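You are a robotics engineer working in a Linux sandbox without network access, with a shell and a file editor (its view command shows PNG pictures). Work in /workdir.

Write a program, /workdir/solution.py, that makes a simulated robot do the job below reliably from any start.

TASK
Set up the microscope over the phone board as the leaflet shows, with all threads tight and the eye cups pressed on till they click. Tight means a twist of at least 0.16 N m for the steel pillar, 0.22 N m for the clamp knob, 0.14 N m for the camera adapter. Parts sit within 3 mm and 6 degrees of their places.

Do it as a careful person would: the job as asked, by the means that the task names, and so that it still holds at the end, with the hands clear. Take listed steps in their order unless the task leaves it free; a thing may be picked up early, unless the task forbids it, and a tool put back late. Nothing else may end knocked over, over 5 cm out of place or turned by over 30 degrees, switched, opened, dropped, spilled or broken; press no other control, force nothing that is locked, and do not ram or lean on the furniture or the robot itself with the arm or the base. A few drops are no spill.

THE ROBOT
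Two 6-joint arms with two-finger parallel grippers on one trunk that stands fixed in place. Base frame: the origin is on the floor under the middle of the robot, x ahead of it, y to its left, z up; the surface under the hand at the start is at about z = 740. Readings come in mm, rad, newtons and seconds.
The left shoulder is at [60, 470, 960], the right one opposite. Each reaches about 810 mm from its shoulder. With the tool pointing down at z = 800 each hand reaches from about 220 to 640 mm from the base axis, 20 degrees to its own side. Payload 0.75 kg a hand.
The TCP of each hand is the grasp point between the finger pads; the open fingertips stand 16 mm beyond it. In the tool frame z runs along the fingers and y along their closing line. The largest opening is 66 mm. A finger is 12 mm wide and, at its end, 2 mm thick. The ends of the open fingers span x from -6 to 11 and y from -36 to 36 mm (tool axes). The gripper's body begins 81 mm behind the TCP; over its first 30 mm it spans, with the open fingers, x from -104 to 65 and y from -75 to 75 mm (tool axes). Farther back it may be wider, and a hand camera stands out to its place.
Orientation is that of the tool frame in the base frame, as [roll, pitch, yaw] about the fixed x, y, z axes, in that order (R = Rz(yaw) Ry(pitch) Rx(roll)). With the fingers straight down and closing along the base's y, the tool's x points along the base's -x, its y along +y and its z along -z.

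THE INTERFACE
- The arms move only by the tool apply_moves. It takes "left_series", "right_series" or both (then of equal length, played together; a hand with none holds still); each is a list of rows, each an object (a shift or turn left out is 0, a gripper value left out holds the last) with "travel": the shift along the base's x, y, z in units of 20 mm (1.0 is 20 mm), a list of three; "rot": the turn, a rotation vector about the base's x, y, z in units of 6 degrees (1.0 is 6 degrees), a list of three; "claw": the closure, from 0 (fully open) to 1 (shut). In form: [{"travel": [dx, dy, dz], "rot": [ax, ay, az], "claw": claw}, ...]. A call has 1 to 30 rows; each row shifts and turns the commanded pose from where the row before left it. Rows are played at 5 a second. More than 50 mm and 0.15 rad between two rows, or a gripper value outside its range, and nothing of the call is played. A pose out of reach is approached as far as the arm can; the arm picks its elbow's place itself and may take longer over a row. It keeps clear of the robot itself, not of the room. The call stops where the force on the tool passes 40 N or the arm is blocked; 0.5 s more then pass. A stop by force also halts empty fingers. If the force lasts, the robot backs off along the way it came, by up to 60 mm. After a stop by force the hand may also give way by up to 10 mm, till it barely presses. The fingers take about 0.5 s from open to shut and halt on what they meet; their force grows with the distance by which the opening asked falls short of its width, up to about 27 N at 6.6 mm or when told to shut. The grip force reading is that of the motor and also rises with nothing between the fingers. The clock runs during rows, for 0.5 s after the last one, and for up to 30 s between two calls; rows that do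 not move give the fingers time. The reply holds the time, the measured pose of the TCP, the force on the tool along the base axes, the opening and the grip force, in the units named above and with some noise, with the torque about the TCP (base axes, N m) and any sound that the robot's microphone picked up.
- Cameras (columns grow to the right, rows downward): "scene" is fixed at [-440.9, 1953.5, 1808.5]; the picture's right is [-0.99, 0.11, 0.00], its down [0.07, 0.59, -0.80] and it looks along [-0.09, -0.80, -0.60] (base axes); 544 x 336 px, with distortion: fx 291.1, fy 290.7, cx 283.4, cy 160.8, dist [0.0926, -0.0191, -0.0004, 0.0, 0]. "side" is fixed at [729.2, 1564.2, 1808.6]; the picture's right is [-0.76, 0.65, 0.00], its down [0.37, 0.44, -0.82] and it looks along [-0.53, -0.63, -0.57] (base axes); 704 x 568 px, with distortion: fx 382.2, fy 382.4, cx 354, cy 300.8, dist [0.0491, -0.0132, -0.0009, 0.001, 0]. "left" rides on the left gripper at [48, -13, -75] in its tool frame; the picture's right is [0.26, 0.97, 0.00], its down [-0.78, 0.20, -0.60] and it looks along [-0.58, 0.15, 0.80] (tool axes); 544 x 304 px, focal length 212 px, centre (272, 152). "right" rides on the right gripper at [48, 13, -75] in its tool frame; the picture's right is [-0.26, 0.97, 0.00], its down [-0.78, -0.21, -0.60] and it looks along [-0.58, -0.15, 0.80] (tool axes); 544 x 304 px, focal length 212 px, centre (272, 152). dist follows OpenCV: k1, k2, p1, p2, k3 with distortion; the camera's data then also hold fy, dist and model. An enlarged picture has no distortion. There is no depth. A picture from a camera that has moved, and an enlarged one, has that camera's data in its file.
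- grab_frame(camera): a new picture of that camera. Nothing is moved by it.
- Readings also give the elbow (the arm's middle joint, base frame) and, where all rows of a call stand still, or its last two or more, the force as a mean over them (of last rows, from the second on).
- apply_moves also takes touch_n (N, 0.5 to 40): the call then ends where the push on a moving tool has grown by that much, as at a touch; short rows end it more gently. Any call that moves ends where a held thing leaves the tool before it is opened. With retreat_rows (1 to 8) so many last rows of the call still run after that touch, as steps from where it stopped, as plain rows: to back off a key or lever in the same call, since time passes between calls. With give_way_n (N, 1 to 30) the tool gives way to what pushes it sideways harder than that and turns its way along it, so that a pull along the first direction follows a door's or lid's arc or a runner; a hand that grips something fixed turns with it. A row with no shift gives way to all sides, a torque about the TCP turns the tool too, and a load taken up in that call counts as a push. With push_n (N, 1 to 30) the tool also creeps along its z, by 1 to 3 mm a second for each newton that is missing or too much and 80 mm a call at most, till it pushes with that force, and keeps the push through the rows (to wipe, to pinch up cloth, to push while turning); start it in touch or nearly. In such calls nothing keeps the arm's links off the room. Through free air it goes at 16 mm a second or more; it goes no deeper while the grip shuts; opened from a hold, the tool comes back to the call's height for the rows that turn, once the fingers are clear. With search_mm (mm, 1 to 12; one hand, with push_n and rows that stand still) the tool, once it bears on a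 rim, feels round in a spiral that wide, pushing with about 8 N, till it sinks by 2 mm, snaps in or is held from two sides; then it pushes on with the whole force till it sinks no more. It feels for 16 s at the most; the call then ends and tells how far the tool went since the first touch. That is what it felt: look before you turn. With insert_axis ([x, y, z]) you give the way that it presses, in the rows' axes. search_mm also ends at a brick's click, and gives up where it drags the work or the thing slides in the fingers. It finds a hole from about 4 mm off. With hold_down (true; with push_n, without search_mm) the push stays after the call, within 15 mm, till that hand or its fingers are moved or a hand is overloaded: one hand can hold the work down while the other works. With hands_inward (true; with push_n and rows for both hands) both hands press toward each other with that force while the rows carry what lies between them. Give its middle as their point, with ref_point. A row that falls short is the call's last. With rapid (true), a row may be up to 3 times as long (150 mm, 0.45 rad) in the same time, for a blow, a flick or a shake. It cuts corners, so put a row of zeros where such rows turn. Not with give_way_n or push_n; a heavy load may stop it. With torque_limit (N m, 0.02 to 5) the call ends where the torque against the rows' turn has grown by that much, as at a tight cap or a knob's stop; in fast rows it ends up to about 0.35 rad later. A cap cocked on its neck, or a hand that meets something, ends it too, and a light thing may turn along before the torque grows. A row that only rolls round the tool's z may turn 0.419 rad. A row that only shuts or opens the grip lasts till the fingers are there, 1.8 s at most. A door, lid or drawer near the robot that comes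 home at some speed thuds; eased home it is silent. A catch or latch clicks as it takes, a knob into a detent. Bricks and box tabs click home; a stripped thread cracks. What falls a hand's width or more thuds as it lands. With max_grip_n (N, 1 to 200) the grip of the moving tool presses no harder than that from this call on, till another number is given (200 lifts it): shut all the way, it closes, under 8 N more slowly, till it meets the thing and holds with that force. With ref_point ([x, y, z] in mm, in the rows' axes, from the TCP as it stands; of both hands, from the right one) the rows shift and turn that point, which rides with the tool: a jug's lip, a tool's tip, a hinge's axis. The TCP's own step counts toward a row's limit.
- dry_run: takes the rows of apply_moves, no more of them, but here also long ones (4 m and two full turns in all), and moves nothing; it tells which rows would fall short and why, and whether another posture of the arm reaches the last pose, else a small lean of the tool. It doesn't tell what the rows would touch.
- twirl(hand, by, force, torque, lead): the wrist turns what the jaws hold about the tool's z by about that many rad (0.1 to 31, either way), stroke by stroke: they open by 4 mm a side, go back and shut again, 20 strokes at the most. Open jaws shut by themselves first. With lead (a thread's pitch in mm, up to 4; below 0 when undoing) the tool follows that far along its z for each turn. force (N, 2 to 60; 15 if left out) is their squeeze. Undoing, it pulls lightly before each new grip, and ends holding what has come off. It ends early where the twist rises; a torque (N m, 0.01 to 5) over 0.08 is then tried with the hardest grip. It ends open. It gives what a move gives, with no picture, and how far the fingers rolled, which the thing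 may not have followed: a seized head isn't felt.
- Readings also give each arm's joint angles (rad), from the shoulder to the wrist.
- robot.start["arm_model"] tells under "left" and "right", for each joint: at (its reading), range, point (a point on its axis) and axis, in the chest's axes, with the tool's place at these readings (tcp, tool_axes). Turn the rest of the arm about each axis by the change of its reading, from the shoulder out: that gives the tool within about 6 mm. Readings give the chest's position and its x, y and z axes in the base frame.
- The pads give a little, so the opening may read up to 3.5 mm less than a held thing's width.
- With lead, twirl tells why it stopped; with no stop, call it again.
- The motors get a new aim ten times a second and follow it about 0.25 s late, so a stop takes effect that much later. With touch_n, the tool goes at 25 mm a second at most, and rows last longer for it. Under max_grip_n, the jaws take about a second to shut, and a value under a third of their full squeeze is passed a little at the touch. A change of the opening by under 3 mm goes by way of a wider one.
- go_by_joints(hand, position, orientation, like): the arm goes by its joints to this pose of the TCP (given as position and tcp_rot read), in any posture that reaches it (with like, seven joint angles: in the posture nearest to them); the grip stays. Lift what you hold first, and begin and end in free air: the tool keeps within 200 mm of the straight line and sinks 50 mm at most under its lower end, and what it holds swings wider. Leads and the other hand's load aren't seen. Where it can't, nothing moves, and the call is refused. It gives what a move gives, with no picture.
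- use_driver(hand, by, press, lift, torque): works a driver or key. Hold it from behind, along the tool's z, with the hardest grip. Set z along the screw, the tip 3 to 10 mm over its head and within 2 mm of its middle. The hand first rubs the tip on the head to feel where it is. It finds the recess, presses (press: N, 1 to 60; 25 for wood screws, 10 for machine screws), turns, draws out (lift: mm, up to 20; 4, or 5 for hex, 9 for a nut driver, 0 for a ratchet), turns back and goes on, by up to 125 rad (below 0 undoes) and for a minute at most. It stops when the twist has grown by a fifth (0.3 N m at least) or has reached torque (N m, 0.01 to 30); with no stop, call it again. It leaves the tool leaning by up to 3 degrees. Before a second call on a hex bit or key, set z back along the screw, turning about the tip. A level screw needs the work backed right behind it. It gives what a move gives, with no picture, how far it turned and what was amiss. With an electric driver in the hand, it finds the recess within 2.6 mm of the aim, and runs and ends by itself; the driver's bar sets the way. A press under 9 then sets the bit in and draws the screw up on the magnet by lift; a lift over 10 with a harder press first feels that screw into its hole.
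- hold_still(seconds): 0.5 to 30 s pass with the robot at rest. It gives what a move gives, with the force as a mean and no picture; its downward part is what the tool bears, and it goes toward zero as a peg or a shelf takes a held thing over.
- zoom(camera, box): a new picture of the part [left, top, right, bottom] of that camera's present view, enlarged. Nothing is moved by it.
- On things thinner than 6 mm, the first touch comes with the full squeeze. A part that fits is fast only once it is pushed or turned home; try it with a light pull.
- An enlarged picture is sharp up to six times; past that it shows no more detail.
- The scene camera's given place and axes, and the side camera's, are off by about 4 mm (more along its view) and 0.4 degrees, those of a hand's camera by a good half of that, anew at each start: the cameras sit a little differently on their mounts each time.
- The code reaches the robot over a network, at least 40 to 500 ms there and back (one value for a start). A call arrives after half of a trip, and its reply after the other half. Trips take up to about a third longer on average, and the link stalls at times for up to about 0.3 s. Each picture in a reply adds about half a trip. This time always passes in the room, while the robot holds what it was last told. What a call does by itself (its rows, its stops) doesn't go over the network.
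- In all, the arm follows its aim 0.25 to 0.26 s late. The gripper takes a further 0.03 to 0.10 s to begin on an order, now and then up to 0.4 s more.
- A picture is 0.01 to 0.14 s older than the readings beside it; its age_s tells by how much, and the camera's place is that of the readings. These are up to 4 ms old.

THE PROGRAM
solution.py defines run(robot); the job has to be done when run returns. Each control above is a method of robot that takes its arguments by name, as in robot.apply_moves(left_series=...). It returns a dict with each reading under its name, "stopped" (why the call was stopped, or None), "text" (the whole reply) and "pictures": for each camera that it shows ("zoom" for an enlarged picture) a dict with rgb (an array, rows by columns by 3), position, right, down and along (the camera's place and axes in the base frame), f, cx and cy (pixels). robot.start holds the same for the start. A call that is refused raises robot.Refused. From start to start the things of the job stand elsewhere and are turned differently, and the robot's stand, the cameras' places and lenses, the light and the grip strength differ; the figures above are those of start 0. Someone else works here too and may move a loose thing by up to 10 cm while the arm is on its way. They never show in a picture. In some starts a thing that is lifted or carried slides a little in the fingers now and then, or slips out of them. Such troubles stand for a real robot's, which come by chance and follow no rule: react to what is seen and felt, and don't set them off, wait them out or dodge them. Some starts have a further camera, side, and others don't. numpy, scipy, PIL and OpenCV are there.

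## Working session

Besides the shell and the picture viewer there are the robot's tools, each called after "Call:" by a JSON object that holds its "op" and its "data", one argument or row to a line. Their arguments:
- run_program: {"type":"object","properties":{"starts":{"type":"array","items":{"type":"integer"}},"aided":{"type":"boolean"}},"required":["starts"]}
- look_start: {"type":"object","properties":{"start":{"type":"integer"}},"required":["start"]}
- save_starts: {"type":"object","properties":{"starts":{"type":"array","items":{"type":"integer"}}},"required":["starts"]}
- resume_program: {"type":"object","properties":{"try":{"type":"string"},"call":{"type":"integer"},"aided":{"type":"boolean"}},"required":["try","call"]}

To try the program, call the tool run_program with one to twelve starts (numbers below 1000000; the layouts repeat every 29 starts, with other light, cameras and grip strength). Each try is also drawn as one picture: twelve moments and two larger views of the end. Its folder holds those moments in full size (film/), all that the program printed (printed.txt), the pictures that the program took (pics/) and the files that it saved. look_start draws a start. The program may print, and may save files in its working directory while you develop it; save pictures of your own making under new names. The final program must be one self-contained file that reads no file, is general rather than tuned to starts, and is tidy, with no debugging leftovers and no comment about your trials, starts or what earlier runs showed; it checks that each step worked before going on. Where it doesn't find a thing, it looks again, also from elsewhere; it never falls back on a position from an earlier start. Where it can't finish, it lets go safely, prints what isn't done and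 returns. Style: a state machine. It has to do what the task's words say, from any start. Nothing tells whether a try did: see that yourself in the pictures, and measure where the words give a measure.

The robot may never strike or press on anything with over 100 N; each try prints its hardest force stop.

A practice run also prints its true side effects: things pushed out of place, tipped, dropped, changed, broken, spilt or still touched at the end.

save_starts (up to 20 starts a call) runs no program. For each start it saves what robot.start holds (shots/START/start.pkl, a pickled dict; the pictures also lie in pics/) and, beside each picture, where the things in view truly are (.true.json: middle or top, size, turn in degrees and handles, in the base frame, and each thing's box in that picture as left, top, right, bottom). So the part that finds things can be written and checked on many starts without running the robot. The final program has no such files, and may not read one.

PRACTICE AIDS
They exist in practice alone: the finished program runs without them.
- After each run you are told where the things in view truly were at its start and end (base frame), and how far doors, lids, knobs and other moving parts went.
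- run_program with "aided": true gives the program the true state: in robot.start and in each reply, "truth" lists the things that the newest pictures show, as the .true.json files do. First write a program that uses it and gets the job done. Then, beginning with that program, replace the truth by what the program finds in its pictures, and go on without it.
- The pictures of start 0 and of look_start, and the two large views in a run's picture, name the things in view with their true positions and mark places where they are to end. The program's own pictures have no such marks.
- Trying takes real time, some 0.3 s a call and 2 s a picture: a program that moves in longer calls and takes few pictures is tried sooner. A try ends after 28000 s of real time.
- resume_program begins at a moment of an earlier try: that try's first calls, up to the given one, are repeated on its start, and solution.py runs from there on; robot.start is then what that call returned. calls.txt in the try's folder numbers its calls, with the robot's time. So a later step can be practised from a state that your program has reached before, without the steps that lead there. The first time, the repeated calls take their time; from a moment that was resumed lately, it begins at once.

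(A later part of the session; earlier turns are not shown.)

```bash
cd /workdir && cat src/90_job.py
```

```text
# --------------------------------------------------------------------------
# The job
# --------------------------------------------------------------------------

class Step:
    """One part of the leaflet: `on` is the number of the step that brings its host, or None for the base."""

    def __init__(self, name, on, seat, rise, **fit):
        self.name, self.on, self.seat, self.rise, self.fit = name, on, seat, rise, fit
        self.thing, self.done, self.fast = None, False, False


def leaflet():
    return [
        Step("stage mat", None, shift(STAGE_X, 0, PLATE), 3),
        Step("phone board", 0, shift(0, 0, 8), 1.2),
        Step("spot lamp", None, shift(STAGE_X, SOCKET_Y, SOCKET_FLOOR) @ turn_z(-90 * DEG), 15.3),
        Step("spot lamp", None, shift(STAGE_X, -SOCKET_Y, SOCKET_FLOOR) @ turn_z(90 * DEG), 15.3),
        Step("steel pillar", None, shift(STUD_X, 0, PLATE), 14.2, catch=6.3, pitch=1.5, twist=0.16),
        Step("red collar", 4, shift(0, 0, 95.3), 64, tip=13.7),
        Step("focus arm", 4, shift(0, 0, 120.3), 39, tip=13.7),
        Step("brass washer", 4, shift(0, 0, 160.3), 12.7),
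        Step("clamp knob", 4, shift(0, 0, 165.3), 8.5, catch=6.9, pitch=1.25, twist=0.22),
        Step("microscope head", 6, shift(RING_X, 0, -26), 44),
        Step("camera adapter", 9, shift(PORT_X, 0, 110), 8.2, catch=4.2, pitch=1.5, twist=0.14),
        Step("blue camera", 10, shift(0, 0, 14), 20),
        Step("eyepiece", 9, TUBES[0] @ shift(0, 0, -23), 23),
        Step("eyepiece", 9, TUBES[1] @ shift(0, 0, -23), 23),
        Step("eye cup", 12, shift(0, 0, 44), 6, click=True),
        Step("eye cup", 13, shift(0, 0, 44), 6, click=True),
    ]


BOARD, HEAD, ADAPTER = 1, 9, 10
WORKPLACE = table_grid(35, (215, -660), (740, 450)).reshape(-1, 3)


class Job:
    """A state machine: each state is a method that returns the name of the next one."""

    PATIENCE = 7

    def __init__(self, robot):
        self.rig, self.scene, self.steps = Rig(robot), Scene(), leaflet()
        self.planner, self.hands = Planner(self.rig, self.scene), Hands(self.scene)
        self.state, self.calibration, self.bare, self.step, self.leg = "find_base", None, None, None, None
        self.edges, self.cleared, self.shaken = None, False, False
        self.alignments, self.mishaps, self.clicks = 0, 0, 0

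    def run(self):
        while self.state:
            self.advance()

    def advance(self):
        try:
            self.state = getattr(self, self.state)()
        except Trouble as trouble:
            print(f"In the state '{self.state}': {trouble}.")
            note("TROUBLE", self.state, trouble)  # DEV
            self.mishaps += 1
            if self.mishaps > self.PATIENCE:
                self.state = {"give_up": "finish", "finish": None}.get(self.state, "give_up")
            elif self.leg and self.state != "finish":
                self.state = "recover"

    def find_base(self):
        rig, scene, arm = self.rig, self.scene, self.rig.right
        scene.blocks = [block((185, -900, 700), (900, 900, 915)), block((680, -900, 700), (1000, 900, 1030)),
                        block((-200, -900, 700), (1000, -610, 1600))]
        for each in rig.arms:
            each.sync()
        for spot in ((480, -110), (440, -250), (440, 20), (560, -110)):
            scene.go(arm, self.nearest_view(arm, scene.viewpoints(arm, np.r_[spot, TABLE], 310, 370, OPEN)), OPEN)
            picture = arm.snap()
            start = picture.T
            search = Search([picture], [], np.array([185.0, -700.0]))
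            for _, T, _ in search.candidates("base", RESTS["base"], nearer_than(700), 4):
                self.scene.base, picture.T = Thing("base", T), start
                self.calibration = Calibration(rig, self.scene.base)
                if self.calibration.learn(arm, picture):
                    return "calibrate"
        raise Trouble("the base was not found")

    @staticmethod
    def nearest_view(arm, postures):
        if not len(postures):
            raise Trouble(f"the {arm.name} arm has nowhere to look from")
        return min(postures, key=lambda q: norm((q - arm.goal) * LEVERS) + 1500 * arm.camera(q)[2, 2])

    def calibrate(self):
        scene, calibration = self.scene, self.calibration
        for arm in self.rig.arms:
            for _ in range(14):
                postures = scene.viewpoints(arm, self.scene.base.middle, 240, 380, OPEN, 55 * DEG)
                scene.go(arm, calibration.most_telling(arm, postures), OPEN)
                calibration.learn(arm, arm.snap(self.scene.base.corners(10 if calibration.count(arm) > 2 else 45)))
                if calibration.count(arm, fingers=True) < 2:
                    calibration.learn_fingers(arm, arm.snap(box=[136, 40, 408, 192]))
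                if calibration.count(arm) >= 7:
                    break
            else:
                raise Trouble(f"the {arm.name} arm could not be calibrated")
            note(arm.name, arm.errors[:6] / DEG, arm.errors[6:12], arm.errors[12:] / DEG, self.scene.base.T[:2, 3], heading(self.scene.base.T) / DEG)  # DEV
        scene.things = [scene.base]
        return "survey"

    def scan(self, cells, screens=()):
        """Pictures that between them show these cells of the table, past the things that may screen them."""
        pictures, left = [], np.ones(len(cells), bool)
        for arm in sorted(self.rig.arms, key=lambda each: each.parked):
            other = [each for each in self.rig.arms if each is not arm][0]
            own = np.linalg.norm(cells - arm.shoulder, axis=1) < np.linalg.norm(cells - other.shoulder, axis=1) + 60
            lens = self.rig.blank(EYE, finger_bodies(inv(arm.mount()), 0), 152)
            for _ in range(8):
                wanted = cells[left & own]
                if not len(wanted):
                    break
                targets = wanted[self.scene.random.choice(len(wanted), 4)]
                postures = np.vstack([self.scene.viewpoints(arm, t, 280, 400, 0, 45 * DEG, 22 * DEG)[:40] for t in targets])
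                shown = [self.shown(lens, arm.camera(q), cells, screens) for q in postures]
                gains = [(s & left).sum() - norm((q - arm.goal) * LEVERS) / 150 for s, q in zip(shown, postures)]
                if not shown or not (shown[np.argmax(gains)] & left & own).any():
                    break
                self.scene.go(arm, postures[np.argmax(gains)], 0)
                pictures += [arm.snap(box=[u, 0, u + 272, 152]) for u in (0, 272)]
                left &= ~shown[np.argmax(gains)]
                note("scan", arm.name, left.sum(), (left & own).sum())  # DEV
                if (left & own).sum() < 0.02 * len(cells):
                    break
        return pictures

    @staticmethod
    def shown(lens, camera, cells, screens):
        good = np.ones(len(cells), bool)
        for points in (cells, cells + 40 * UP):
            local = apply(inv(camera), points)
            pixels = lens.project(local)
            good &= (local[:, 2] > 50) & lens.inside(pixels, 8) & (lens.sample(lens.clear * 1.0, pixels[:, None] / 2)[:, 0, 0] > 0.9)
        good &= (np.linalg.norm(local, axis=1) < 520) & (unit(camera[:3, 3] - cells)[:, 2] > 0.6)
        for thing in screens if good.any() else ():
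            back = inv(thing.T)
            good &= ~thing.shape.hides(apply(back, camera[:3, 3]), apply(back, cells + 8 * UP))
        return good

    def survey(self):
        scene = self.scene
        missing = Counter([step.name for step in self.steps] + ["leaflet", "lamp holder"])
        missing -= Counter(thing.name for thing in scene.things)
        pictures = self.scan(WORKPLACE)
        save_survey(pictures)  # DEV
        search = Search(pictures, scene.things, self.edges)
        found = search.find(list(missing.elements()), max(0.52 - 0.03 * self.mishaps, 0.43))
        scene.things, self.edges = scene.things + found, search.low
        missing -= Counter(thing.name for thing in found)
        if set(missing) & set(HOLDS) or ("leaflet" in missing and not self.mishaps):
            raise Trouble("not yet found: " + ", ".join(missing))
        scene.blocks = search.blocks() + scene.blocks[1:2] * ("leaflet" in missing)
        self.bare = search.cells[cv2.erode(search.bare.astype(np.uint8), np.ones((13, 13))) > 0][::3]
        self.bare, self.mishaps = self.bare[(self.bare[:, :2] > self.edges + 35).all(1)], 0
        note("blocks", [np.r_[b.shape.low[:2], b.shape.high[:2]].astype(int).tolist() for b in self.scene.blocks])  # DEV
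        return "clear"

    def loose(self):
        """The parts that still lie on the table."""
        return [thing for thing in self.scene.things if thing.name in HOLDS and not thing.host]

    def in_the_way(self, thing, built):
        """The part that has to be moved now so that this one can be taken when its turn comes."""
        def cost(obstacles):
            return self.planner.costs(thing, Place(thing.T), obstacles).min()
        names, around = [step.name for step in self.steps], self.scene.obstacles(thing)
        turn, others = names.index(thing.name), [other for other in self.loose() if other is not thing]
        gone = [other for other in others if names.index(other.name) <= turn]
        later = cost([body for body in around if body not in gone] + built[:turn])
        others.sort(key=lambda other: norm(other.middle - thing.middle))
        for k, mover in enumerate([thing] + others[:4] if later > 7 else []):
            if cost([body for body in around if body not in others[:k]]) + 6 < later:
                return mover

    def layout(self):
        """Each step's part where the leaflet has it."""
        built = []
        for step in self.steps:
            built.append(Thing(step.name, (self.scene.base if step.on is None else built[step.on]).T @ step.seat))
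        return built

    def clear(self):
        """Moves parts aside that the growing stand or a neighbour would put out of reach."""
        built = self.layout()
        for thing in self.loose():
            mover = self.in_the_way(thing, built)
            if mover:
                self.step = next(step for step in self.steps if step.name == mover.name and not step.done)
                target = Place(self.step.seat, built[self.step.on] if self.step.on is not None else self.scene.base,
                               self.step.rise)
                away = np.min([np.linalg.norm(self.bare - T[:3, 3], axis=1) for T in (thing.T, built[4].T)], axis=0)
                cost, self.leg = self.planner.plan(mover, Place(mover.T), target, self.bare[away > 190], False)
                if np.isfinite(cost):
                    note(*self.leg.info, "aside for", thing.name)  # DEV
                    return "take"
        self.cleared = True
        return "plan"

    def place_of(self, step):
        host = self.scene.base if step.on is None else self.steps[step.on].thing
        return Place(step.seat, host, step.rise, **step.fit)

    def plan(self):
        """Chooses the next carry."""
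        steps, self.leg = [step for step in self.steps if not step.done], None
        limit = 1.5 if self.steps[ADAPTER].done and not self.steps[ADAPTER + 1].done else 8.0 if steps else 2.1
        if self.steps[ADAPTER].done and self.alignments < 5 and self.astray() > limit + 0.2 * self.alignments:
            return "align"
        if self.shaken and self.step.done:
            return "review"
        if not steps:
            return "finish"
        if not self.cleared:
            return "clear"
        steps = [step for step in steps if step.name == steps[0].name]
        free = [t for t in self.scene.named(steps[0].name) if not any(t is step.thing for step in self.steps)]
        pairs = [(step, step.thing) for step in steps if step.thing] or list(itertools.product(steps, free))
        ways = [self.way(*pair) for pair in pairs]
        costs = [cost + self.sequel(*pair, pairs) for (cost, _), pair in zip(ways, pairs)]
        self.step = pairs[np.argmin(costs)][0]
        if not np.isfinite(min(costs)):
            self.planner.daring += 1
            raise Trouble(f"no way was found to bring the {self.step.name} to its place")
        self.leg = ways[np.argmin(costs)][1]
        self.step.thing = self.leg.thing
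        note(*self.leg.info)  # DEV
        return "seize" if self.engaged(self.step, self.leg.thing) else "take"

    def way(self, step, thing):
        source = Place(thing.seat, thing.host, step.rise, **step.fit) if thing.host else Place(thing.T)
        return self.planner.plan(thing, source, self.place_of(step), self.bare, self.engaged(step, thing) or None)

    def sequel(self, step, thing, pairs):
        """The cost of bringing a part's twin to the other place, once this one is built in."""
        for other_step, twin in pairs:
            if other_step is not step and twin is not thing:
                last = thing.T
                self.scene.mount(thing, self.place_of(step).host, step.seat)
                cost = self.way(other_step, twin)[0]
                thing.T, thing.host, thing.seat = last, None, None
                return min(cost, 100)
        return 0

    def engaged(self, step, thing):
        """Whether the part has been turned into its thread."""
        if not (thing.host and thing.turned):
            return False
        return thing.turned < 4 * np.pi or offset(step.seat, thing.seat)[2] < self.place_of(step).catch - 1.5

    def take(self):
        self.hands.take(self.leg)
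        return "hover"

    def seize(self):
        leg = self.leg
        leg.pick = leg.put
        leg.goal = self.hands.seize(leg) @ inv(leg.thing.seat) @ leg.target.seat @ leg.put
        leg.arm.held.weight = 0.0
        return "screw"

    def hover(self):
        self.hands.hover(self.leg)
        return "put"

    def put(self):
        leg, self.clicks = self.leg, self.rig.clicks
        if not leg.target.host:
            self.hands.lower(leg)
            return "release"
        self.hands.insert(leg)
        self.scene.mount(leg.thing, leg.target.host, leg.target.seat)
        return "screw" if leg.target.twist else "press" if leg.target.click else "release"

    def screw(self):
        Screwing(self.hands, self.leg).run()
        self.leg.fast = True
        return "release"

    def press(self):
        self.leg.fast = self.hands.press(self.leg, self.clicks)
        return "release"

    def release(self):
        leg = self.leg
        self.hands.let_go(leg)
        if leg.target.then is not leg.target:
            return "seek"
        if not leg.target.host:
            self.hands.eyes.on_table(leg.arm, leg.thing)
            return "plan"
        self.scene.mount(leg.thing, leg.target.host, leg.target.seat)
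        return "check"

    def check(self):
        leg, eyes = self.leg, self.hands.eyes
        picture = leg.arm.snap(leg.thing.corners(25))
        if leg.target.twist or leg.target.click:
            eyes.find_stand(leg.arm)
        if not self.judge(eyes.on_stand(leg.arm, picture, leg.thing, spread(1.5, 3, 2, 3))[1]):
            raise Trouble(f"the {leg.thing.name} does not seem to sit right")
        return "plan"

    def judge(self, seat):
        """Tells whether the part sits in the leg's place. A step is done once its part sits and is fast."""
        leg, step = self.leg, self.step
        miss = offset(leg.target.seat, seat)
        note("CHECK", leg.thing.name, miss * D6, truth(leg.thing.name)[-1:])  # DEV
        sits = (leg.thing.host is leg.target.host and norm(miss[:2]) < 2.8 and -3 < miss[2] < 1.9
                and norm(miss[3:5]) < 4 * DEG and (abs(miss[5]) < 4.5 * DEG or leg.thing.name in SWIVELS))
        if not sits:
            self.scene.mount(leg.thing, leg.thing.host, seat)
        elif leg.target.seat is step.seat and (leg.fast or leg.target.click or self.mishaps > 3):
            step.done, step.fast = True, leg.fast
            self.mishaps = self.alignments = self.planner.daring = 0
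        return sits

    def astray(self):
        """How far the head and its eye cups are from their places over the base, at worst."""
        points = [(0, 0, 0), (RING_X / 3, 0, 0)] + [apply(tube, (0, 0, 32)) for tube in TUBES]
        misses = apply(self.steps[HEAD].thing.T, points) - apply(self.layout()[HEAD].T, points)
        return np.linalg.norm(misses, axis=1).max()

    def align(self):
        head, self.alignments = self.steps[HEAD], self.alignments + 1
        place = Place(inv(self.scene.base.T) @ self.layout()[HEAD].T, self.scene.base)
        self.leg = self.planner.guide(head.thing, place)
        self.hands.align(self.leg)
        for step in (self.steps[head.on], head):
            self.scene.mount(step.thing, step.thing.host, step.seat)
        self.hands.eyes.find_stand(self.leg.arm)
        note("ALIGNED", self.astray(), np.array([heading(t.T) / DEG for t in (self.scene.base, self.steps[6].thing, head.thing)]), truth("focus arm"), truth("microscope head"))  # DEV
        return "plan"

    def recover(self):
        """Gets the hand clear after a mishap. A part that is still held is tried again, and then put
        down to be taken anew; any other is looked for."""
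        leg, hands = self.leg, self.hands
        hands.withdraw(leg)
        if hands.carries(leg):
            hands.eyes.find_stand(leg.arm)
            leg.tries += 1
            if not leg.target.host:
                self.bare = self.bare[np.linalg.norm(self.bare[:, :2] - leg.target.T[:2, 3], axis=1) > 60]
            if leg.tries > 1 or not leg.target.host:
                self.planner.failures.append((leg.arm, leg.goal @ leg.hold.T @ shift(0, 0, -BACK)))
                self.leg = self.planner.aside(leg, self.bare)
            return "hover"
        self.planner.failures.append((leg.arm, leg.source.T @ leg.pick @ leg.hold.T @ shift(0, 0, -BACK)))
        foot = (inv(leg.target.T) @ leg.thing.T)[:3, 3]
        arrived = leg.target.host and norm(foot[:2]) < 12 and foot[2] < leg.target.over + 8
        return "inspect" if leg.thing.host or arrived else "seek"

    def review(self):
        """Has the board inspected, since a falling part may have knocked it out of its place."""
        step = self.step = self.steps[BOARD]
        place, step.done, self.shaken = self.place_of(step), False, False
        self.leg = Leg(step.thing, self.rig.right, HOLDS[step.name][0], place, EYE, place, EYE)
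        return "inspect"

    def inspect(self):
        """Takes a second look at a part that should be on the stand."""
        leg, eyes, last = self.leg, self.hands.eyes, self.leg.thing.T
        eyes.find_stand(leg.arm)
        if leg.thing is self.steps[HEAD].thing and self.steps[HEAD].done:
            return "plan"
        if not leg.thing.host:
            self.scene.mount(leg.thing, leg.target.host, leg.target.seat)
        for play in (spread(1.5, 3, 2, 3), spread(4, 7, 6, 8)):
            with contextlib.suppress(Lost):
                picture = eyes.view(leg.arm, [leg.thing], 130, 230, 30)
                if self.judge(eyes.on_stand(leg.arm, picture, leg.thing, play)[1]) or self.step.rise > 4:
                    return "plan"
        self.scene.mount(leg.thing, None, None)
        leg.thing.T = last
        return "seek"

    def seek(self):
        """Finds a part that was moved or has fallen. The board may have been moved with its rest."""
        scene, thing, target = self.scene, self.leg.thing, self.leg.target
        blocks, things, top = scene.blocks, scene.things, thing.shape.high[2]
        rests = [t for t in scene.named("board rest") if norm(apply(t.T, 12 * UP) - thing.T[:3, 3]) < 4]
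        scene.blocks = blocks + [block((-125, -125, 0), (125, 125, top if top > 85 else 45), shift(*thing.middle[:2], TABLE))]
        scene.things = [t for t in things if t is not thing and t not in rests]
        try:
            found = self.hunt(thing)
        finally:
            scene.blocks, scene.things = blocks, things
        near = within(110, scene.base.middle)(np.array([thing.middle, found.middle])).any()
        thing.T, self.cleared, self.shaken = found.T, False, self.shaken or (near and self.steps[BOARD].done)
        if rests and abs(thing.T[2, 3] - TABLE - 12) < 3:
            rests[0].T = thing.T @ shift(0, 0, -12)
        if target.host and norm(thing.T[:3, 3] - target.T[:3, 3]) < 3:
            seat = inv(target.host.T) @ thing.T
            scene.mount(thing, target.host, target.seat)
            if not self.judge(seat):
                scene.mount(thing, None, None)
        return "plan"

    def hunt(self, thing):
        """Looks round the part's last place first and then all over the table, and closely wherever it may be."""
        scene, pictures, visited = self.scene, [], []
        tall = [t for t in scene.things if t.corners()[:, 2].max() > TABLE + 60]
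        cells = ground(WORKPLACE[(WORKPLACE[:, :2] > self.edges).all(1)], scene.things)
        cells = cells[scene.gaps(cells[:, None] + 12 * UP, 0.0, scene.things).min(0) > 6]
        if within(200, scene.base.middle)(thing.middle):
            self.hands.eyes.find_stand(self.leg.arm)
        for reach, least in ((140, 0.42), (260, 0.42), (1000, 0.25)):
            near = within(reach, thing.middle)(cells)
            pictures, cells = pictures + self.scan(cells[near], tall), cells[~near]
            save_survey(pictures)  # DEV
            suspects = Hunt(pictures, scene.things, self.edges).suspects(thing.name, within(reach + 30, thing.middle), 3, 4)
            note("SUSPECTS", [(t.middle, round(s, 2)) for t, s in suspects], truth(thing.name))  # DEV
            for suspect, share in suspects:
                if share > least and not any(within(20, middle)(suspect.middle) for middle in visited):
                    arm = min(self.rig.arms, key=lambda a: norm(a.shoulder - suspect.middle) + 150 * a.parked)
                    found = self.hands.eyes.identify(arm, suspect, self.edges)
                    if found:
                        return found
                    visited.append(suspect.middle)
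        raise Trouble(f"the {thing.name} was not found again")

    def give_up(self):
        """Puts down what is held, if there is a place for it."""
        if self.leg:
            self.hands.withdraw(self.leg)
            if self.hands.carries(self.leg):
                leg = self.planner.aside(self.leg, self.bare)
                self.scene.go(leg.arm, leg.arm.solve(shift(0, 0, 25) @ leg.tool(0)))
                self.hands.lower(leg)
                self.hands.let_go(leg)
        return "finish"

    def finish(self):
        for arm in self.rig.arms:
            self.scene.park(arm)

    def report(self):
        left = [f"the {step.name} is not in its place" if not step.done else f"the {step.name} may not be fast"
                for step in self.steps if not (step.done and step.fast)]
        if self.steps[ADAPTER].done and self.astray() > 3:
            left.append(f"the head stands {self.astray():.1f} mm off its place")
        print("Not done: " + "; ".join(left) + "." if left else "The microscope is set up.")


def run(robot):
    job = Job(robot)
    job.run()
    job.report()
```

```bash
cd /workdir && cat src/80_skills.py
```

```text
# --------------------------------------------------------------------------
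# Skills: looking, taking, fitting, screwing
# --------------------------------------------------------------------------

class Lost(Trouble):
    """A thing is not where it was thought to be."""


class Grip:
    """A part between the fingers, at the pose T in the tool frame; `first` is where it was first seen there."""

    def __init__(self, thing, hold, T):
        self.thing, self.hold, self.T, self.first, self.weight = thing, hold, T, None, thing.weight

    def balls(self):
        patches = self.thing.shape.patches[::3]
        return np.c_[apply(self.T, patches[:, :3] - 2 * patches[:, 3:6]), np.full(len(patches), 3.0)]


class Eyes:
    """Measures poses with a hand's camera. They come out in that arm's own reckoning,
    so what is left of its calibration errors cancels."""

    LITTLE, ENOUGH = 10, 30

    def __init__(self, scene):
        self.scene = scene

    def on_table(self, arm, thing):
        picture = arm.snap(thing.corners(14))
        seen = Thing(thing.name, thing.T)
        fit = Fit([picture], [seen], [looseness(seen, 3.5, 5.0)], [t for t in self.scene.things if t is not thing])
        fit.run()
        note("table", thing.name, fit.share(seen), offset(thing.T, seen.T) * D6, fit=fit)  # DEV
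        if fit.share(seen) < 0.5:
            raise Lost(f"the {thing.name} is not where it was")
        ray, sunk = seen.middle - picture.T[:3, 3], TABLE - 0.5 - seen.bottom()
        thing.T = pose(p=ray / ray[2] * sunk) @ seen.T if lying(seen.T) and sunk > 0 else seen.T
        return thing.T

    def in_hand(self, arm, picture):
        """Measures how the part sits between the fingers, where it may have slid or swung; tells
        whether it was seen."""
        grip, best = arm.held, (0.0, None)
        start = grip.T if grip.first is None else grip.first
        others = [t for t in self.scene.things if t is not grip.thing]
        for slack, swing in ((1, 0), (3, 0), (3, 18), (3, -18), (3, 40), (3, -40), (3, 65), (3, -65)):
            pad = picture.tool @ grip.hold.pad
            seen = Body(grip.thing.shape, pad @ turn_y(swing * DEG) @ inv(grip.hold.pad) @ start)
            cov = np.diag((np.array([1.5 * slack, 0.4, 1.5 * slack, DEG, 3 * DEG * slack, 1.2 * DEG]) ** 2))
            fit = Fit([picture], [seen], [Unknown(pad, cov, [seen])], others)
            fit.run()
            T = unspun(grip.thing, inv(picture.tool) @ seen.T, grip.T)
            note("hand", grip.thing.name, slack, swing, fit.share(seen), offset(grip.T, T) * D6, "open", arm.opening, fit=fit)  # DEV
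            merit = fit.share(seen) - 0.3 * max(norm(offset(grip.T, T)[3:]) - 0.6, 0)
            if merit > best[0] + 0.04:
                best = merit, T
            if best[0] > (0.68 if slack == 1 else 0.56):
                break
        if best[0] < 0.45:
            return False
        change = offset(start, best[1])
        if grip.first is None or norm(change[:3]) > 3 or norm(change[3:]) > 4 * DEG:
            grip.first = best[1]
        grip.T = best[1]
        return True

    def on_stand(self, arm, picture, thing, play, certain=False, swing=0.0):
        """Fits the picture to the stand, with each part within its play and the swivels within `swing`
        degrees more, and lets the stand follow what was seen. Returns one thing's pose for this arm and
        its pose on its host. Too little showing of it or, where it is `certain` to be there, of the
        whole stand, counts as a loss."""
        camera, scene = picture.T, self.scene
        stand = {t: Body(t.shape, t.T) for t in scene.stand()}
        others = [stand.get(t, t) for t in scene.things if not (arm.held and t is arm.held.thing)]
        picture.blockers = self.blockers(arm)
        about, movers = pose(p=picture.tool[:3, 3]), {}
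        for mover in [t for t in stand if t is thing or t.name in PLAY]:
            riders = [stand[t] for t in stand if mover in t.chain()]
            if mover is thing or sum(picture.outline(rider, others)[3].sum() for rider in riders) > 3:
                turns = swing * (1 + SWIVELS.index(mover.name)) if mover.name in SWIVELS else 0
                cov = (play if mover is thing else PLAY[mover.name]) + spread(0, 0, 0, turns)
                movers[mover] = Unknown(mover.T, cov, riders)
                for host in set(mover.chain()[1:]) & set(movers):
                    movers[host].children.append(movers[mover])
        unknowns = [Unknown(about, spread(1.5, 1.2, 0.3, 0.5), [picture])] + list(movers.values())
        if thing is scene.base and play[0, 0] > 4:
            unknowns.append(unknowns.pop(0))
        fit, seen = Fit([picture], list(stand.values()), unknowns, others), stand[thing]
        if play[0, 0] > 50:
            fit.glance(0)
        fit.run()
        T, change = unspun(thing, seen.T, movers[thing].start), camera @ inv(picture.T)
        note("stand", thing.name, fit.share(seen), fit.share(*stand.values()), "of %.0f" % fit.support.get(id(seen), (0, 0))[1], "arm", offset(thing.T, change @ thing.T) * D6, "play", offset(movers[thing].start, T) * D6, "swivel", np.array([offset(u.start, u.T)[5] / DEG for t, u in movers.items() if t.name in SWIVELS]), fit=fit)  # DEV
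        picture.T = camera
        if (fit.share(*stand.values()) if certain else fit.share(seen)) < 0.45:
            raise Lost(f"the {thing.name} is not where it was")
        for mover, unknown in movers.items():
            if mover is scene.base or mover.name in PLAY:
                scene.follow(mover, offset(unknown.start, unknown.T))
        scene.slide(change, about[:3, 3], 0.7)
        return change @ T, thing.host and inv(stand[thing.host].T) @ T

    def track(self, arm, picture, thing):
        """The pose of a part of the stand for this arm, or None where too little shows to tell."""
        play = PLAY.get(thing.name, spread(0.3, 0.3, 0.15, 0.05))
        sight = self.sight(arm, picture.q, *self.scene.stand())
        for swing in (0.0, 4.0) if sight > self.LITTLE else ():
            with contextlib.suppress(Lost):
                return self.on_stand(arm, picture, thing, play, True, swing)[0]
        if sight > self.ENOUGH:
            raise Lost(f"the {thing.name} is not where it was")

    @staticmethod
    def blockers(arm):
        """What rides with the hand's camera, in its axes."""
        back = inv(arm.mount())
        load = [Body(arm.held.thing.shape, back @ arm.held.T, 0.8)] if arm.held else []
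        return finger_bodies(back, arm.opening) + load

    def sight(self, arm, q, *things):
        """How much of the things' edges the hand's camera would show at this posture."""
        others = [t for t in self.scene.things if not (arm.held and t is arm.held.thing)]
        picture = arm.rig.blank(arm.camera(q), self.blockers(arm))
        return sum(picture.outline(thing, others)[3].sum() for thing in things)

    def view(self, arm, things, near, far, margin, earlier=()):
        """A picture of the things from a nearby spot that shows much of each, and from another side than
        the earlier pictures."""
        def distance(q):
            alike = sum(max(40 - angle_between(arm.camera(q)[:3, 2], p.T[:3, 2]) / DEG, 0) for p in earlier)
            return norm((q - arm.goal) * LEVERS) + 50 * alike
        corners = np.vstack([thing.corners(margin) for thing in things])
        postures = self.scene.viewpoints(arm, corners.mean(0), near, far, arm.opening, 58 * DEG)
        postures = sorted(postures, key=distance)[:48 // (1 + len(earlier)):4 // (1 + len(earlier))]
        if not postures:
            raise Lost(f"the {arm.name} arm has nowhere to look at the {things[0].name} from")
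        self.scene.go(arm, max(postures, key=lambda q: np.prod([1 + self.sight(arm, q, t) for t in things])))
        return arm.snap(corners)

    def identify(self, arm, suspect, low):
        """Takes a close look from three sides at where a part seems to lie; returns it if it is there."""
        known, size, pictures = self.scene.things, suspect.shape.size, []
        self.scene.things = known + [suspect]
        with contextlib.suppress(Trouble):
            while len(pictures) < 3:
                pictures.append(self.view(arm, [suspect], 120 + size, 200 + 1.5 * size, 35, pictures))
        self.scene.things = known
        save_survey(pictures)  # DEV
        if len(pictures) > 1:
            found = Hunt(pictures, known, low).suspects(suspect.name, within(25 + size / 3, suspect.middle), 1, 10)
            note("IDENTIFIED", [(t.middle, t.T[2, :3], round(s, 2)) for t, s in found], truth(suspect.name))  # DEV
            return next((thing for thing, share in found if share > 0.55), None)

    def find_stand(self, arm):
        """Measures the whole stand anew, since twisting and pressing shift the base and turn the swivels."""
        base = self.scene.base
        chief = [base] + [t for t in self.scene.stand() if t.name in SWIVELS]
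        for reach in (4.0, 4.0, 15.0, 30.0):
            with contextlib.suppress(Lost):
                picture = self.view(arm, chief, 220, 320, 2 * reach)
                self.on_stand(arm, picture, base, spread(reach, 0.3, 0.1, reach / 2), swing=4.0)
                return self.on_stand(arm, picture, base, spread(1, 0.3, 0.1, 0.5))
        raise Trouble("the base is not where it was")


def unspun(thing, T, like):
    """A round thing's turn about its axis cannot be seen, so it keeps the one it had."""
    return T @ turn_z(-offset(like, T)[5]) if thing.name in ROUND else T


class Hands:
    def __init__(self, scene):
        self.scene, self.eyes = scene, Eyes(scene)

    @staticmethod
    def holds(arm, width):
        return width - 5 < arm.opening < width + 2.5

    def close(self, arm, width):
        arm.fingers(width + 2, 0)
        note("close", arm.opening, width, arm.grip)  # DEV
        if not self.holds(arm, width):
            raise Lost("the fingers did not close on the part")

    def locate(self, arm, thing):
        if not thing.host:
            return self.eyes.on_table(arm, thing)
        return self.eyes.on_stand(arm, arm.snap(thing.corners(20)), thing, spread(1, 2, 1.5, 2))[0]

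    @staticmethod
    def approach(arm, tool, gap):
        """Brings the open hand to a pose that is `gap` over what the part lies on. The last bit of a low
        way is crept, and taken again a little higher if the fingers bear on that."""
        arm.reach(tool @ shift(0, 0, -BACK / 2), 4.0)
        if gap > 4:
            return arm.reach(tool, 1.1, 40)
        tool = shift(0, 0, np.clip(0.3 - gap, 0, 3)) @ tool
        for limit in (1.6, 2.0, 2.5, 5.0):
            arm.reach(tool @ shift(0, 0, -6), 2.0, 40)
            with contextlib.suppress(Blocked):
                arm.slide(tool, 14)
                note("crept", gap, (arm.tool() - tool)[:3, 3], arm.miss(), arm.force)  # DEV
                if arm.miss() < limit:
                    return
            lag = (arm.tool() - tool)[2, 3]
            if lag > 1.4:
                tool = shift(0, 0, min(lag - 0.7, 1.2)) @ tool
            else:
                arm.correct(0.25)
        raise Blocked(f"something is in the {arm.name} hand's way")

    def seize(self, leg):
        """Closes the hand on the part where it is, and returns that pose."""
        arm, thing, grasp = leg.arm, leg.thing, leg.pick @ leg.hold.T
        self.scene.go(arm, arm.solve(thing.T @ grasp @ shift(0, 0, -BACK)), leg.hold.opening)
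        T = self.locate(arm, thing)
        middles, radii = arm.balls(arm.solve(T @ grasp)[None], leg.hold.opening)
        floor = Thing(thing.name, T).bottom() if leg.source.shallow else TABLE
        gap = self.scene.gaps(middles, radii, [self.scene.base] * (not thing.host)).min()
        self.approach(arm, T @ grasp, min((middles[..., 2] - radii).min() - floor, gap))
        self.close(arm, leg.hold.width)
        held = inv(arm.tool()) @ T @ leg.pick
        held[1, 3] -= (held @ leg.hold.T @ leg.hold.pad)[1, 3]
        arm.held = Grip(thing, leg.hold, held)
        return T

    def take(self, leg):
        arm, thing = leg.arm, leg.thing
        self.seize(leg)
        self.scene.mount(thing, None, None)
        thing.turned, thing.twists = 0.0, []
        if not leg.source.host and strain(arm.goal, arm.load) > HARD:
            self.haul(arm)
        arm.slide(leg.source.lifted(leg.source.over + 9) @ arm.tool(arm.goal), 45)
        note("lifted lag", (arm.goal - arm.q) * 1000, arm.force)  # DEV
        self.look_at_load(leg)

    def haul(self, arm):
        """Draws a load that is too heavy to be raised so far out over the table, till it no longer is."""
        start = shift(0, 0, 4) @ arm.tool(arm.goal)
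        inward, ways = unit((arm.shoulder - start[:3, 3]) * (1, 1, 0)), []
        for angle in range(-60, 61, 15):
            way = arm.solve(np.array([pose(p=d * apply(turn_z(angle * DEG), inward)) @ start for d in range(0, 170, 6)]))
            way = way[:np.argmax(strain(way, arm.load) < EASY) + 1]
            if len(way) > 1 and leeway(way).min() > 0:
                gaps = self.scene.gaps(*arm.balls(way, arm.opening, arm.held.balls()), self.scene.obstacles(arm.held.thing))
                ways.append((min(gaps[1:].min(initial=15), 15) - len(way) / 4, gaps.min(), way))
        merit, gap, way = max(ways, key=lambda each: each[0], default=(0, 0, None))
        note("haul", merit, gap, 0 if way is None else len(way), strain(arm.goal, arm.load))  # DEV
        if gap > 0:
            arm.follow(arm.timed(np.vstack([arm.goal, way]), 25))

    def look_at_load(self, leg, picture=None):
        arm, grip = leg.arm, leg.arm.held
        picture = picture or arm.snap(Body(grip.thing.shape, arm.tool() @ grip.T).corners(6))
        if not self.holds(arm, grip.hold.width):
            raise Lost(f"the {grip.thing.name} slipped out")
        if not self.eyes.in_hand(arm, picture) and leg.target.host:
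            raise Trouble(f"the {grip.thing.name} is not seen in the hand")

    def look(self, leg):
        """Measures the held part and its place in one picture."""
        arm, place = leg.arm, leg.target
        mouth = apply(place.T, list(itertools.product((-32, 32), (-32, 32), (place.rise - 22, place.rise))))
        picture = arm.snap(np.vstack([mouth, Body(leg.thing.shape, arm.tool() @ arm.held.T).corners(5)]))
        self.look_at_load(leg, picture)
        host = self.eyes.track(arm, picture, place.host) if place.host else None
        leg.goal = leg.sighted = leg.sighted if host is None else host @ place.seat @ leg.put

    def hover(self, leg):
        """Brings the part over its place, by way of a spot from which the camera sees that place."""
        arm, place = leg.arm, leg.target
        above = place.lifted(place.over) @ place.T @ leg.put @ inv(arm.held.T)
        back = unit((arm.mount()[:3, 2] @ above[:3, :3].T) * (-1, -1, 0))
        spots = arm.solve(np.array([pose(p=d * (apply(turn_z(a * DEG), back) + 0.2 * UP)) @ above for d, a in (
            (0, 0), (30, 0), (45, 70), (45, -70), (60, 0), (80, 70), (80, -70), (125, 80), (125, -80))]))
        usable = (leeway(spots) > 0.1) & (self.scene.room(arm, spots, arm.opening) > 6)
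        sights = np.array([self.eyes.sight(arm, q, place.host) if place.host else 0 for q in spots]) * usable
        spot = np.argmax(sights >= min(0.6 * sights.max(), 40))
        note("sights", sights)  # DEV
        if place.host and self.eyes.sight(arm, spots[spot], *self.scene.stand()) < self.eyes.ENOUGH:
            self.eyes.find_stand(arm)
        leg.sighted = place.T @ leg.put
        self.scene.go(arm, spots[spot])
        self.look(leg)
        if spot:
            self.scene.go(arm, self.way_in(leg)[0])
            self.look_at_load(leg)
        self.way_in(leg)

    def way_in(self, leg):
        """The postures over, at and in the part's place, as the part now sits in the hand."""
        arm, place = leg.arm, leg.target
        lifts = np.array([place.lifted(height) for height in (place.over, place.rise, 0)])
        way, known = (arm.solve(lifts @ goal @ inv(arm.held.T)) for goal in (leg.goal, place.T @ leg.put))
        leg.gap = self.scene.gaps(*arm.balls(known, leg.hold.width + 2), self.scene.obstacles(leg.thing)).min()
        if leeway(way).min() < -0.03 or leg.gap < (-3.5 if place.host else -10):
            leg.tries += 2
            raise Trouble(f"the {leg.thing.name} sits badly in the hand")
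        return way

    @staticmethod
    def lower(leg):
        """Sets the part down on the table, or as low as the fingers let it."""
        bottom = shift(0, 0, max(-leg.gap, 0)) @ leg.tool(0)
        leg.arm.reach(shift(0, 0, 4) @ bottom, 2.5)
        with contextlib.suppress(Blocked):
            leg.arm.slide(shift(0, 0, -1.5) @ bottom, 12)
        if (leg.arm.tool() - bottom)[2, 3] > 8:
            raise Blocked(f"something lies under the {leg.thing.name}")

    def insert(self, leg):
        """Feels the part into its place. Where it bears on the rim, it is lifted and tried a little aside."""
        arm, place = leg.arm, leg.target
        for k in range(6 if place.shallow else 12):
            side = 0.65 * np.sqrt(max(k - 1, 0)) * np.array([np.cos(2.4 * k), np.sin(2.4 * k)]) * (not place.shallow)
            leg.goal = leg.goal @ shift(*side, 0)
            self.descend(leg)
            note("try", k, side, leg.foot())  # DEV
            if self.lay(leg) if place.shallow else self.feed(leg, 6 + 4 * (k > 5)):
                return
            arm.slide(leg.tool(place.rise + 13), 35)
            arm.sync()
            self.look(leg)
        raise Trouble(f"the {leg.thing.name} does not go in")

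    @staticmethod
    def descend(leg):
        """Comes down to just over the rim in steps, each of which takes out some of the last one's miss."""
        for height in (8, 4.5, 2, 5, 2, 5, 2):
            leg.arm.slide(leg.tool(leg.target.rise + height), 30)
            if norm(leg.foot()[:2]) > 7:
                raise Blocked(f"something holds the {leg.thing.name} back")
            leg.arm.correct(0.4)
            if height < 3 and norm(leg.foot()[:2]) < 1.2:
                break

    def lay(self, leg):
        """Lowers a flat part between its rims, as far as the fingers let it, and sees whether it got there."""
        with contextlib.suppress(Blocked):
            leg.arm.slide(leg.tool(max(-leg.gap - 0.8, -2)), 10)
        self.look(leg)
        foot, rise = leg.foot(), leg.target.rise
        note("  lay", foot, leg.gap, leg.arm.force)  # DEV
        return abs(foot[:2]).max() < 0.55 + 0.2 * rise and foot[2] < max(0.4 + rise / 2, 1.8 - leg.gap)

    def feed(self, leg, most):
        """Moves the part down its axis, giving way to the sides. Where it is held up, the hand pushes
        harder, on the rim with a little over `most` newtons; tells whether the part got home."""
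        arm, place, force = leg.arm, leg.target, 0.0
        height, bottom, deep = place.rise, place.catch, place.rise - 5
        for _ in range(16):
            step = 16 if height < deep else 2
            try:
                arm.slide(leg.tool(max(height - step, bottom - 1)), 8 + step,
                          push=-force * leg.goal[:3, 2] if force else None)
            except Blocked:
                force += 3.5
            before, height = height, leg.foot()[2]
            note("  feed", force, leg.foot(), offset(leg.goal, arm.tool() @ arm.held.T)[3:] / DEG, arm.force, arm.opening)  # DEV
            if not self.holds(arm, leg.hold.width):
                raise Lost(f"the {leg.thing.name} slipped out")
            if height < bottom - 5 or norm(offset(leg.sighted, leg.goal)[:2]) > 10:
                raise Blocked(f"the {leg.thing.name} has missed its place")
            sinks = height < before - 0.4 * min(step, 3)
            if (force and sinks) or height < deep:
                leg.comply()
            if sinks:
                force = min(force, 3.5)
            elif force > 3 and height < bottom + min(2.5, 0.5 + (place.rise - bottom) / 3):
                return True
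            elif force > (10 if height < deep else most):
                return False
            else:
                force += 3.5
        return False

    def press(self, leg, heard):
        """Presses the part on, harder each time, till the robot has heard more clicks than before."""
        for force in (5, 9, 13):
            if leg.arm.rig.clicks > heard:
                break
            leg.arm.slide(leg.tool(0), 12, push=-force * leg.goal[:3, 2])
            note("press", force, leg.foot(), leg.arm.force, leg.arm.rig.clicks)  # DEV
        return leg.arm.rig.clicks > heard

    def align(self, leg):
        """Grips the head and moves it, with the focus arm, to where it belongs over the base."""
        arm, head, force = leg.arm, leg.thing, 0.0
        correction = inv(head.T) @ leg.target.T
        leg.goal = self.seize(leg) @ correction
        arm.held.weight = 0.0
        for _ in range(14):
            arm.slide(leg.tool(0), 20, push=force * leg.goal[:3, 1])
            miss = leg.foot()[1]
            note("  align", force, leg.foot(), offset(leg.goal, arm.tool() @ arm.held.T)[3:] / DEG, arm.force)  # DEV
            if abs(miss) < 0.4:
                break
            force = np.clip(force * (force * miss < 0) - np.clip(0.7 * miss, -1.5, 1.5), -8, 8)
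        self.let_go(leg)

    def let_go(self, leg):
        """Eases off, opens and draws back."""
        arm, grip = leg.arm, leg.arm.held
        here = arm.tool()
        grip.thing.T, arm.held = here @ grip.T, None
        arm.fingers(grip.hold.opening)
        arm.slide(here @ shift(0, 0, -BACK), 50)

    def withdraw(self, leg):
        """Draws a carried part out of its place, or the open hand off the part."""
        arm = leg.arm
        if self.carries(leg):
            depth = leg.target.over - leg.foot()[2] if leg.target.host else 16.0
            if norm(leg.foot()[:2]) < 35 and depth > 2:
                tops = [leg.target.lifted(depth - less) @ arm.tool() for less in (0, 6, 12)]
                arm.slide(next((top for top in tops if leeway(arm.solve(top)) > -0.05), tops[-1]), 35)
            return
        if arm.held and not leg.thing.host:
            leg.thing.T = arm.tool() @ arm.held.T
        arm.held = None
        arm.fingers(leg.hold.opening)
        if leg.thing.shape.distance(apply(inv(leg.thing.T) @ arm.tool(), [TIP * UP]))[0] < 12:
            with contextlib.suppress(Trouble):
                arm.slide(arm.tool() @ shift(0, 0, -BACK), 50)

    def carries(self, leg):
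        return bool(leg.arm.held) and not leg.thing.host and self.holds(leg.arm, leg.hold.width)


class Screwing:
    """Turns a part in by swinging the whole hand round its axis, stroke by stroke. The joints'
    friction shows in the twist that is read, so the twist counts from what the free turns gave."""

    PIECE, PROBE = 33 * DEG, 11 * DEG

    def __init__(self, hands, leg):
        self.hands, self.leg, self.arm, self.scene = hands, leg, leg.arm, hands.scene
        self.thing, self.lead = leg.thing, leg.target.pitch / (2 * np.pi)
        self.mount()
        on, back = swings(self.scene, self.arm, leg.thing, leg.hold, leg.goal, leg.target.catch)
        self.low, self.high = -min(on[0], 170 * DEG), min(back[0], 170 * DEG)
        note("sweep", self.low / DEG, self.high / DEG)  # DEV
        if self.high - self.low < 30 * DEG:
            raise Trouble(f"there is no room to turn the {leg.thing.name}")

    def mount(self):
        self.scene.mount(self.thing, self.leg.target.host, self.leg.target.seat @ shift(0, 0, self.height))

    def grasp(self, angle, height):
        return self.leg.goal @ shift(0, 0, height) @ turn_z(angle) @ self.leg.hold.T

    @property
    def angle(self):
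        return heading(inv(self.leg.goal) @ self.arm.tool() @ inv(self.leg.hold.T))

    @property
    def height(self):
        return max(self.leg.target.catch - self.lead * self.thing.turned, 0)

    def rise(self, k):
        """By how much the k-th twist from the end exceeds that of the free turns near its angle."""
        if len(self.thing.twists) < 10:
            return 0.0
        angles, twists, heights = np.array(self.thing.twists).T
        free = np.flatnonzero(heights[:-3] > 0.2)
        near = free[np.argsort(abs(angles[free] - angles[-k]))[:max(6, len(free) // 3)]]
        return twists[-k] - np.median(twists[near])

    def homeward(self):
        """A small shift against the swing of the focus arm, if the thread rides on that."""
        for host in self.leg.target.host.chain():
            if host.name == "focus arm":
                return host.T[:3, 1] * np.clip(45 * heading(host.seat), -2, 2)
        return np.zeros(3)

    def tight(self):
        """Whether the twist is well over the one asked for, or has been over it time and again."""
        rises = np.array([self.rise(k) for k in range(1, 11)]) / self.leg.target.twist
        return (rises[:3].min() > 0.6 and rises[:3].mean() > 1.35) or (rises > 1.15).sum() > 3

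    def stroke(self):
        """One swing in pieces, short ones where the twist rises; tells whether the part is tight."""
        arm, leg = self.arm, self.leg
        start, first, done = inv(leg.goal) @ arm.tool(), self.angle, 0.0
        way = inv(leg.goal)[:3, :3] @ self.homeward()
        while first - done > self.low + 3 * DEG:
            left = first - done - self.low
            piece = left / np.ceil(left / (self.PROBE if self.rise(1) > 0.55 * leg.target.twist else self.PIECE))
            path = arm.solve(np.array([leg.goal @ pose(p=way * min(a, 1) - self.lead * a * UP) @ turn_z(-a) @ start
                                       for a in done + np.linspace(0, piece, 10)]))
            arm.follow(arm.timed(path, 150), push=-2.5 * UP)
            done, self.thing.turned = done + piece, self.thing.turned + piece
            lever = (arm.tool() - leg.goal)[:3, 3] / 1000
            self.thing.twists.append((first - done, arm.moment[2] + np.cross(lever, arm.force)[2], self.height))
            note("  piece %.0f at %.0f twist %.2f rise %.2f" % (self.thing.turned / DEG, (first - done) / DEG, self.thing.twists[-1][1], self.rise(1)), (arm.tool() - arm.tool(arm.goal))[:3, 3], arm.opening)  # DEV
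            if self.tight():
                return True
            if not self.hands.holds(arm, leg.hold.width):
                break
        return False

    def regrip(self):
        """Lets go, swings back, finds the axis again and closes on it."""
        arm, leg, thing = self.arm, self.leg, self.leg.thing
        arm.held = None
        self.mount()
        arm.fingers(leg.hold.width + 14)
        path = arm.solve(np.array([self.grasp(a, self.height) for a in np.linspace(self.angle, self.high, 30)]))
        arm.follow(arm.timed(path, 230))
        with contextlib.suppress(Lost):
            own, seat = self.hands.eyes.on_stand(arm, arm.snap(thing.corners(25)), thing, spread(0.3, 1.2, 0.1, 0.01),
                                                 swing=1.5)
            note("height", self.height, (inv(leg.target.seat) @ seat)[2, 3], truth(thing.name))  # DEV
            leg.goal = leg.goal @ shift(*apply(inv(leg.goal) @ own, leg.hold.point)[:2], 0)
        arm.reach(self.grasp(self.high, self.height), 2.0)
        self.hands.close(arm, leg.hold.width)
        point = apply(leg.goal, leg.hold.point + self.height * UP)
        leg.goal = pose(p=-apply(inv(arm.tool()), point)[1] * arm.tool()[:3, 1] * (1, 1, 0)) @ leg.goal
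        arm.held = Grip(thing, leg.hold, inv(arm.tool()) @ leg.goal @ shift(0, 0, self.height))
        arm.held.weight = 0.0

    def run(self):
        most = max(self.leg.target.catch / self.lead, self.thing.turned - 2 * np.pi) + 4 * np.pi
        self.arm.held.weight *= 0.5
        while not self.stroke():
            if self.thing.turned > most:
                raise Trouble(f"the {self.leg.thing.name} does not get tight")
            self.regrip()
```

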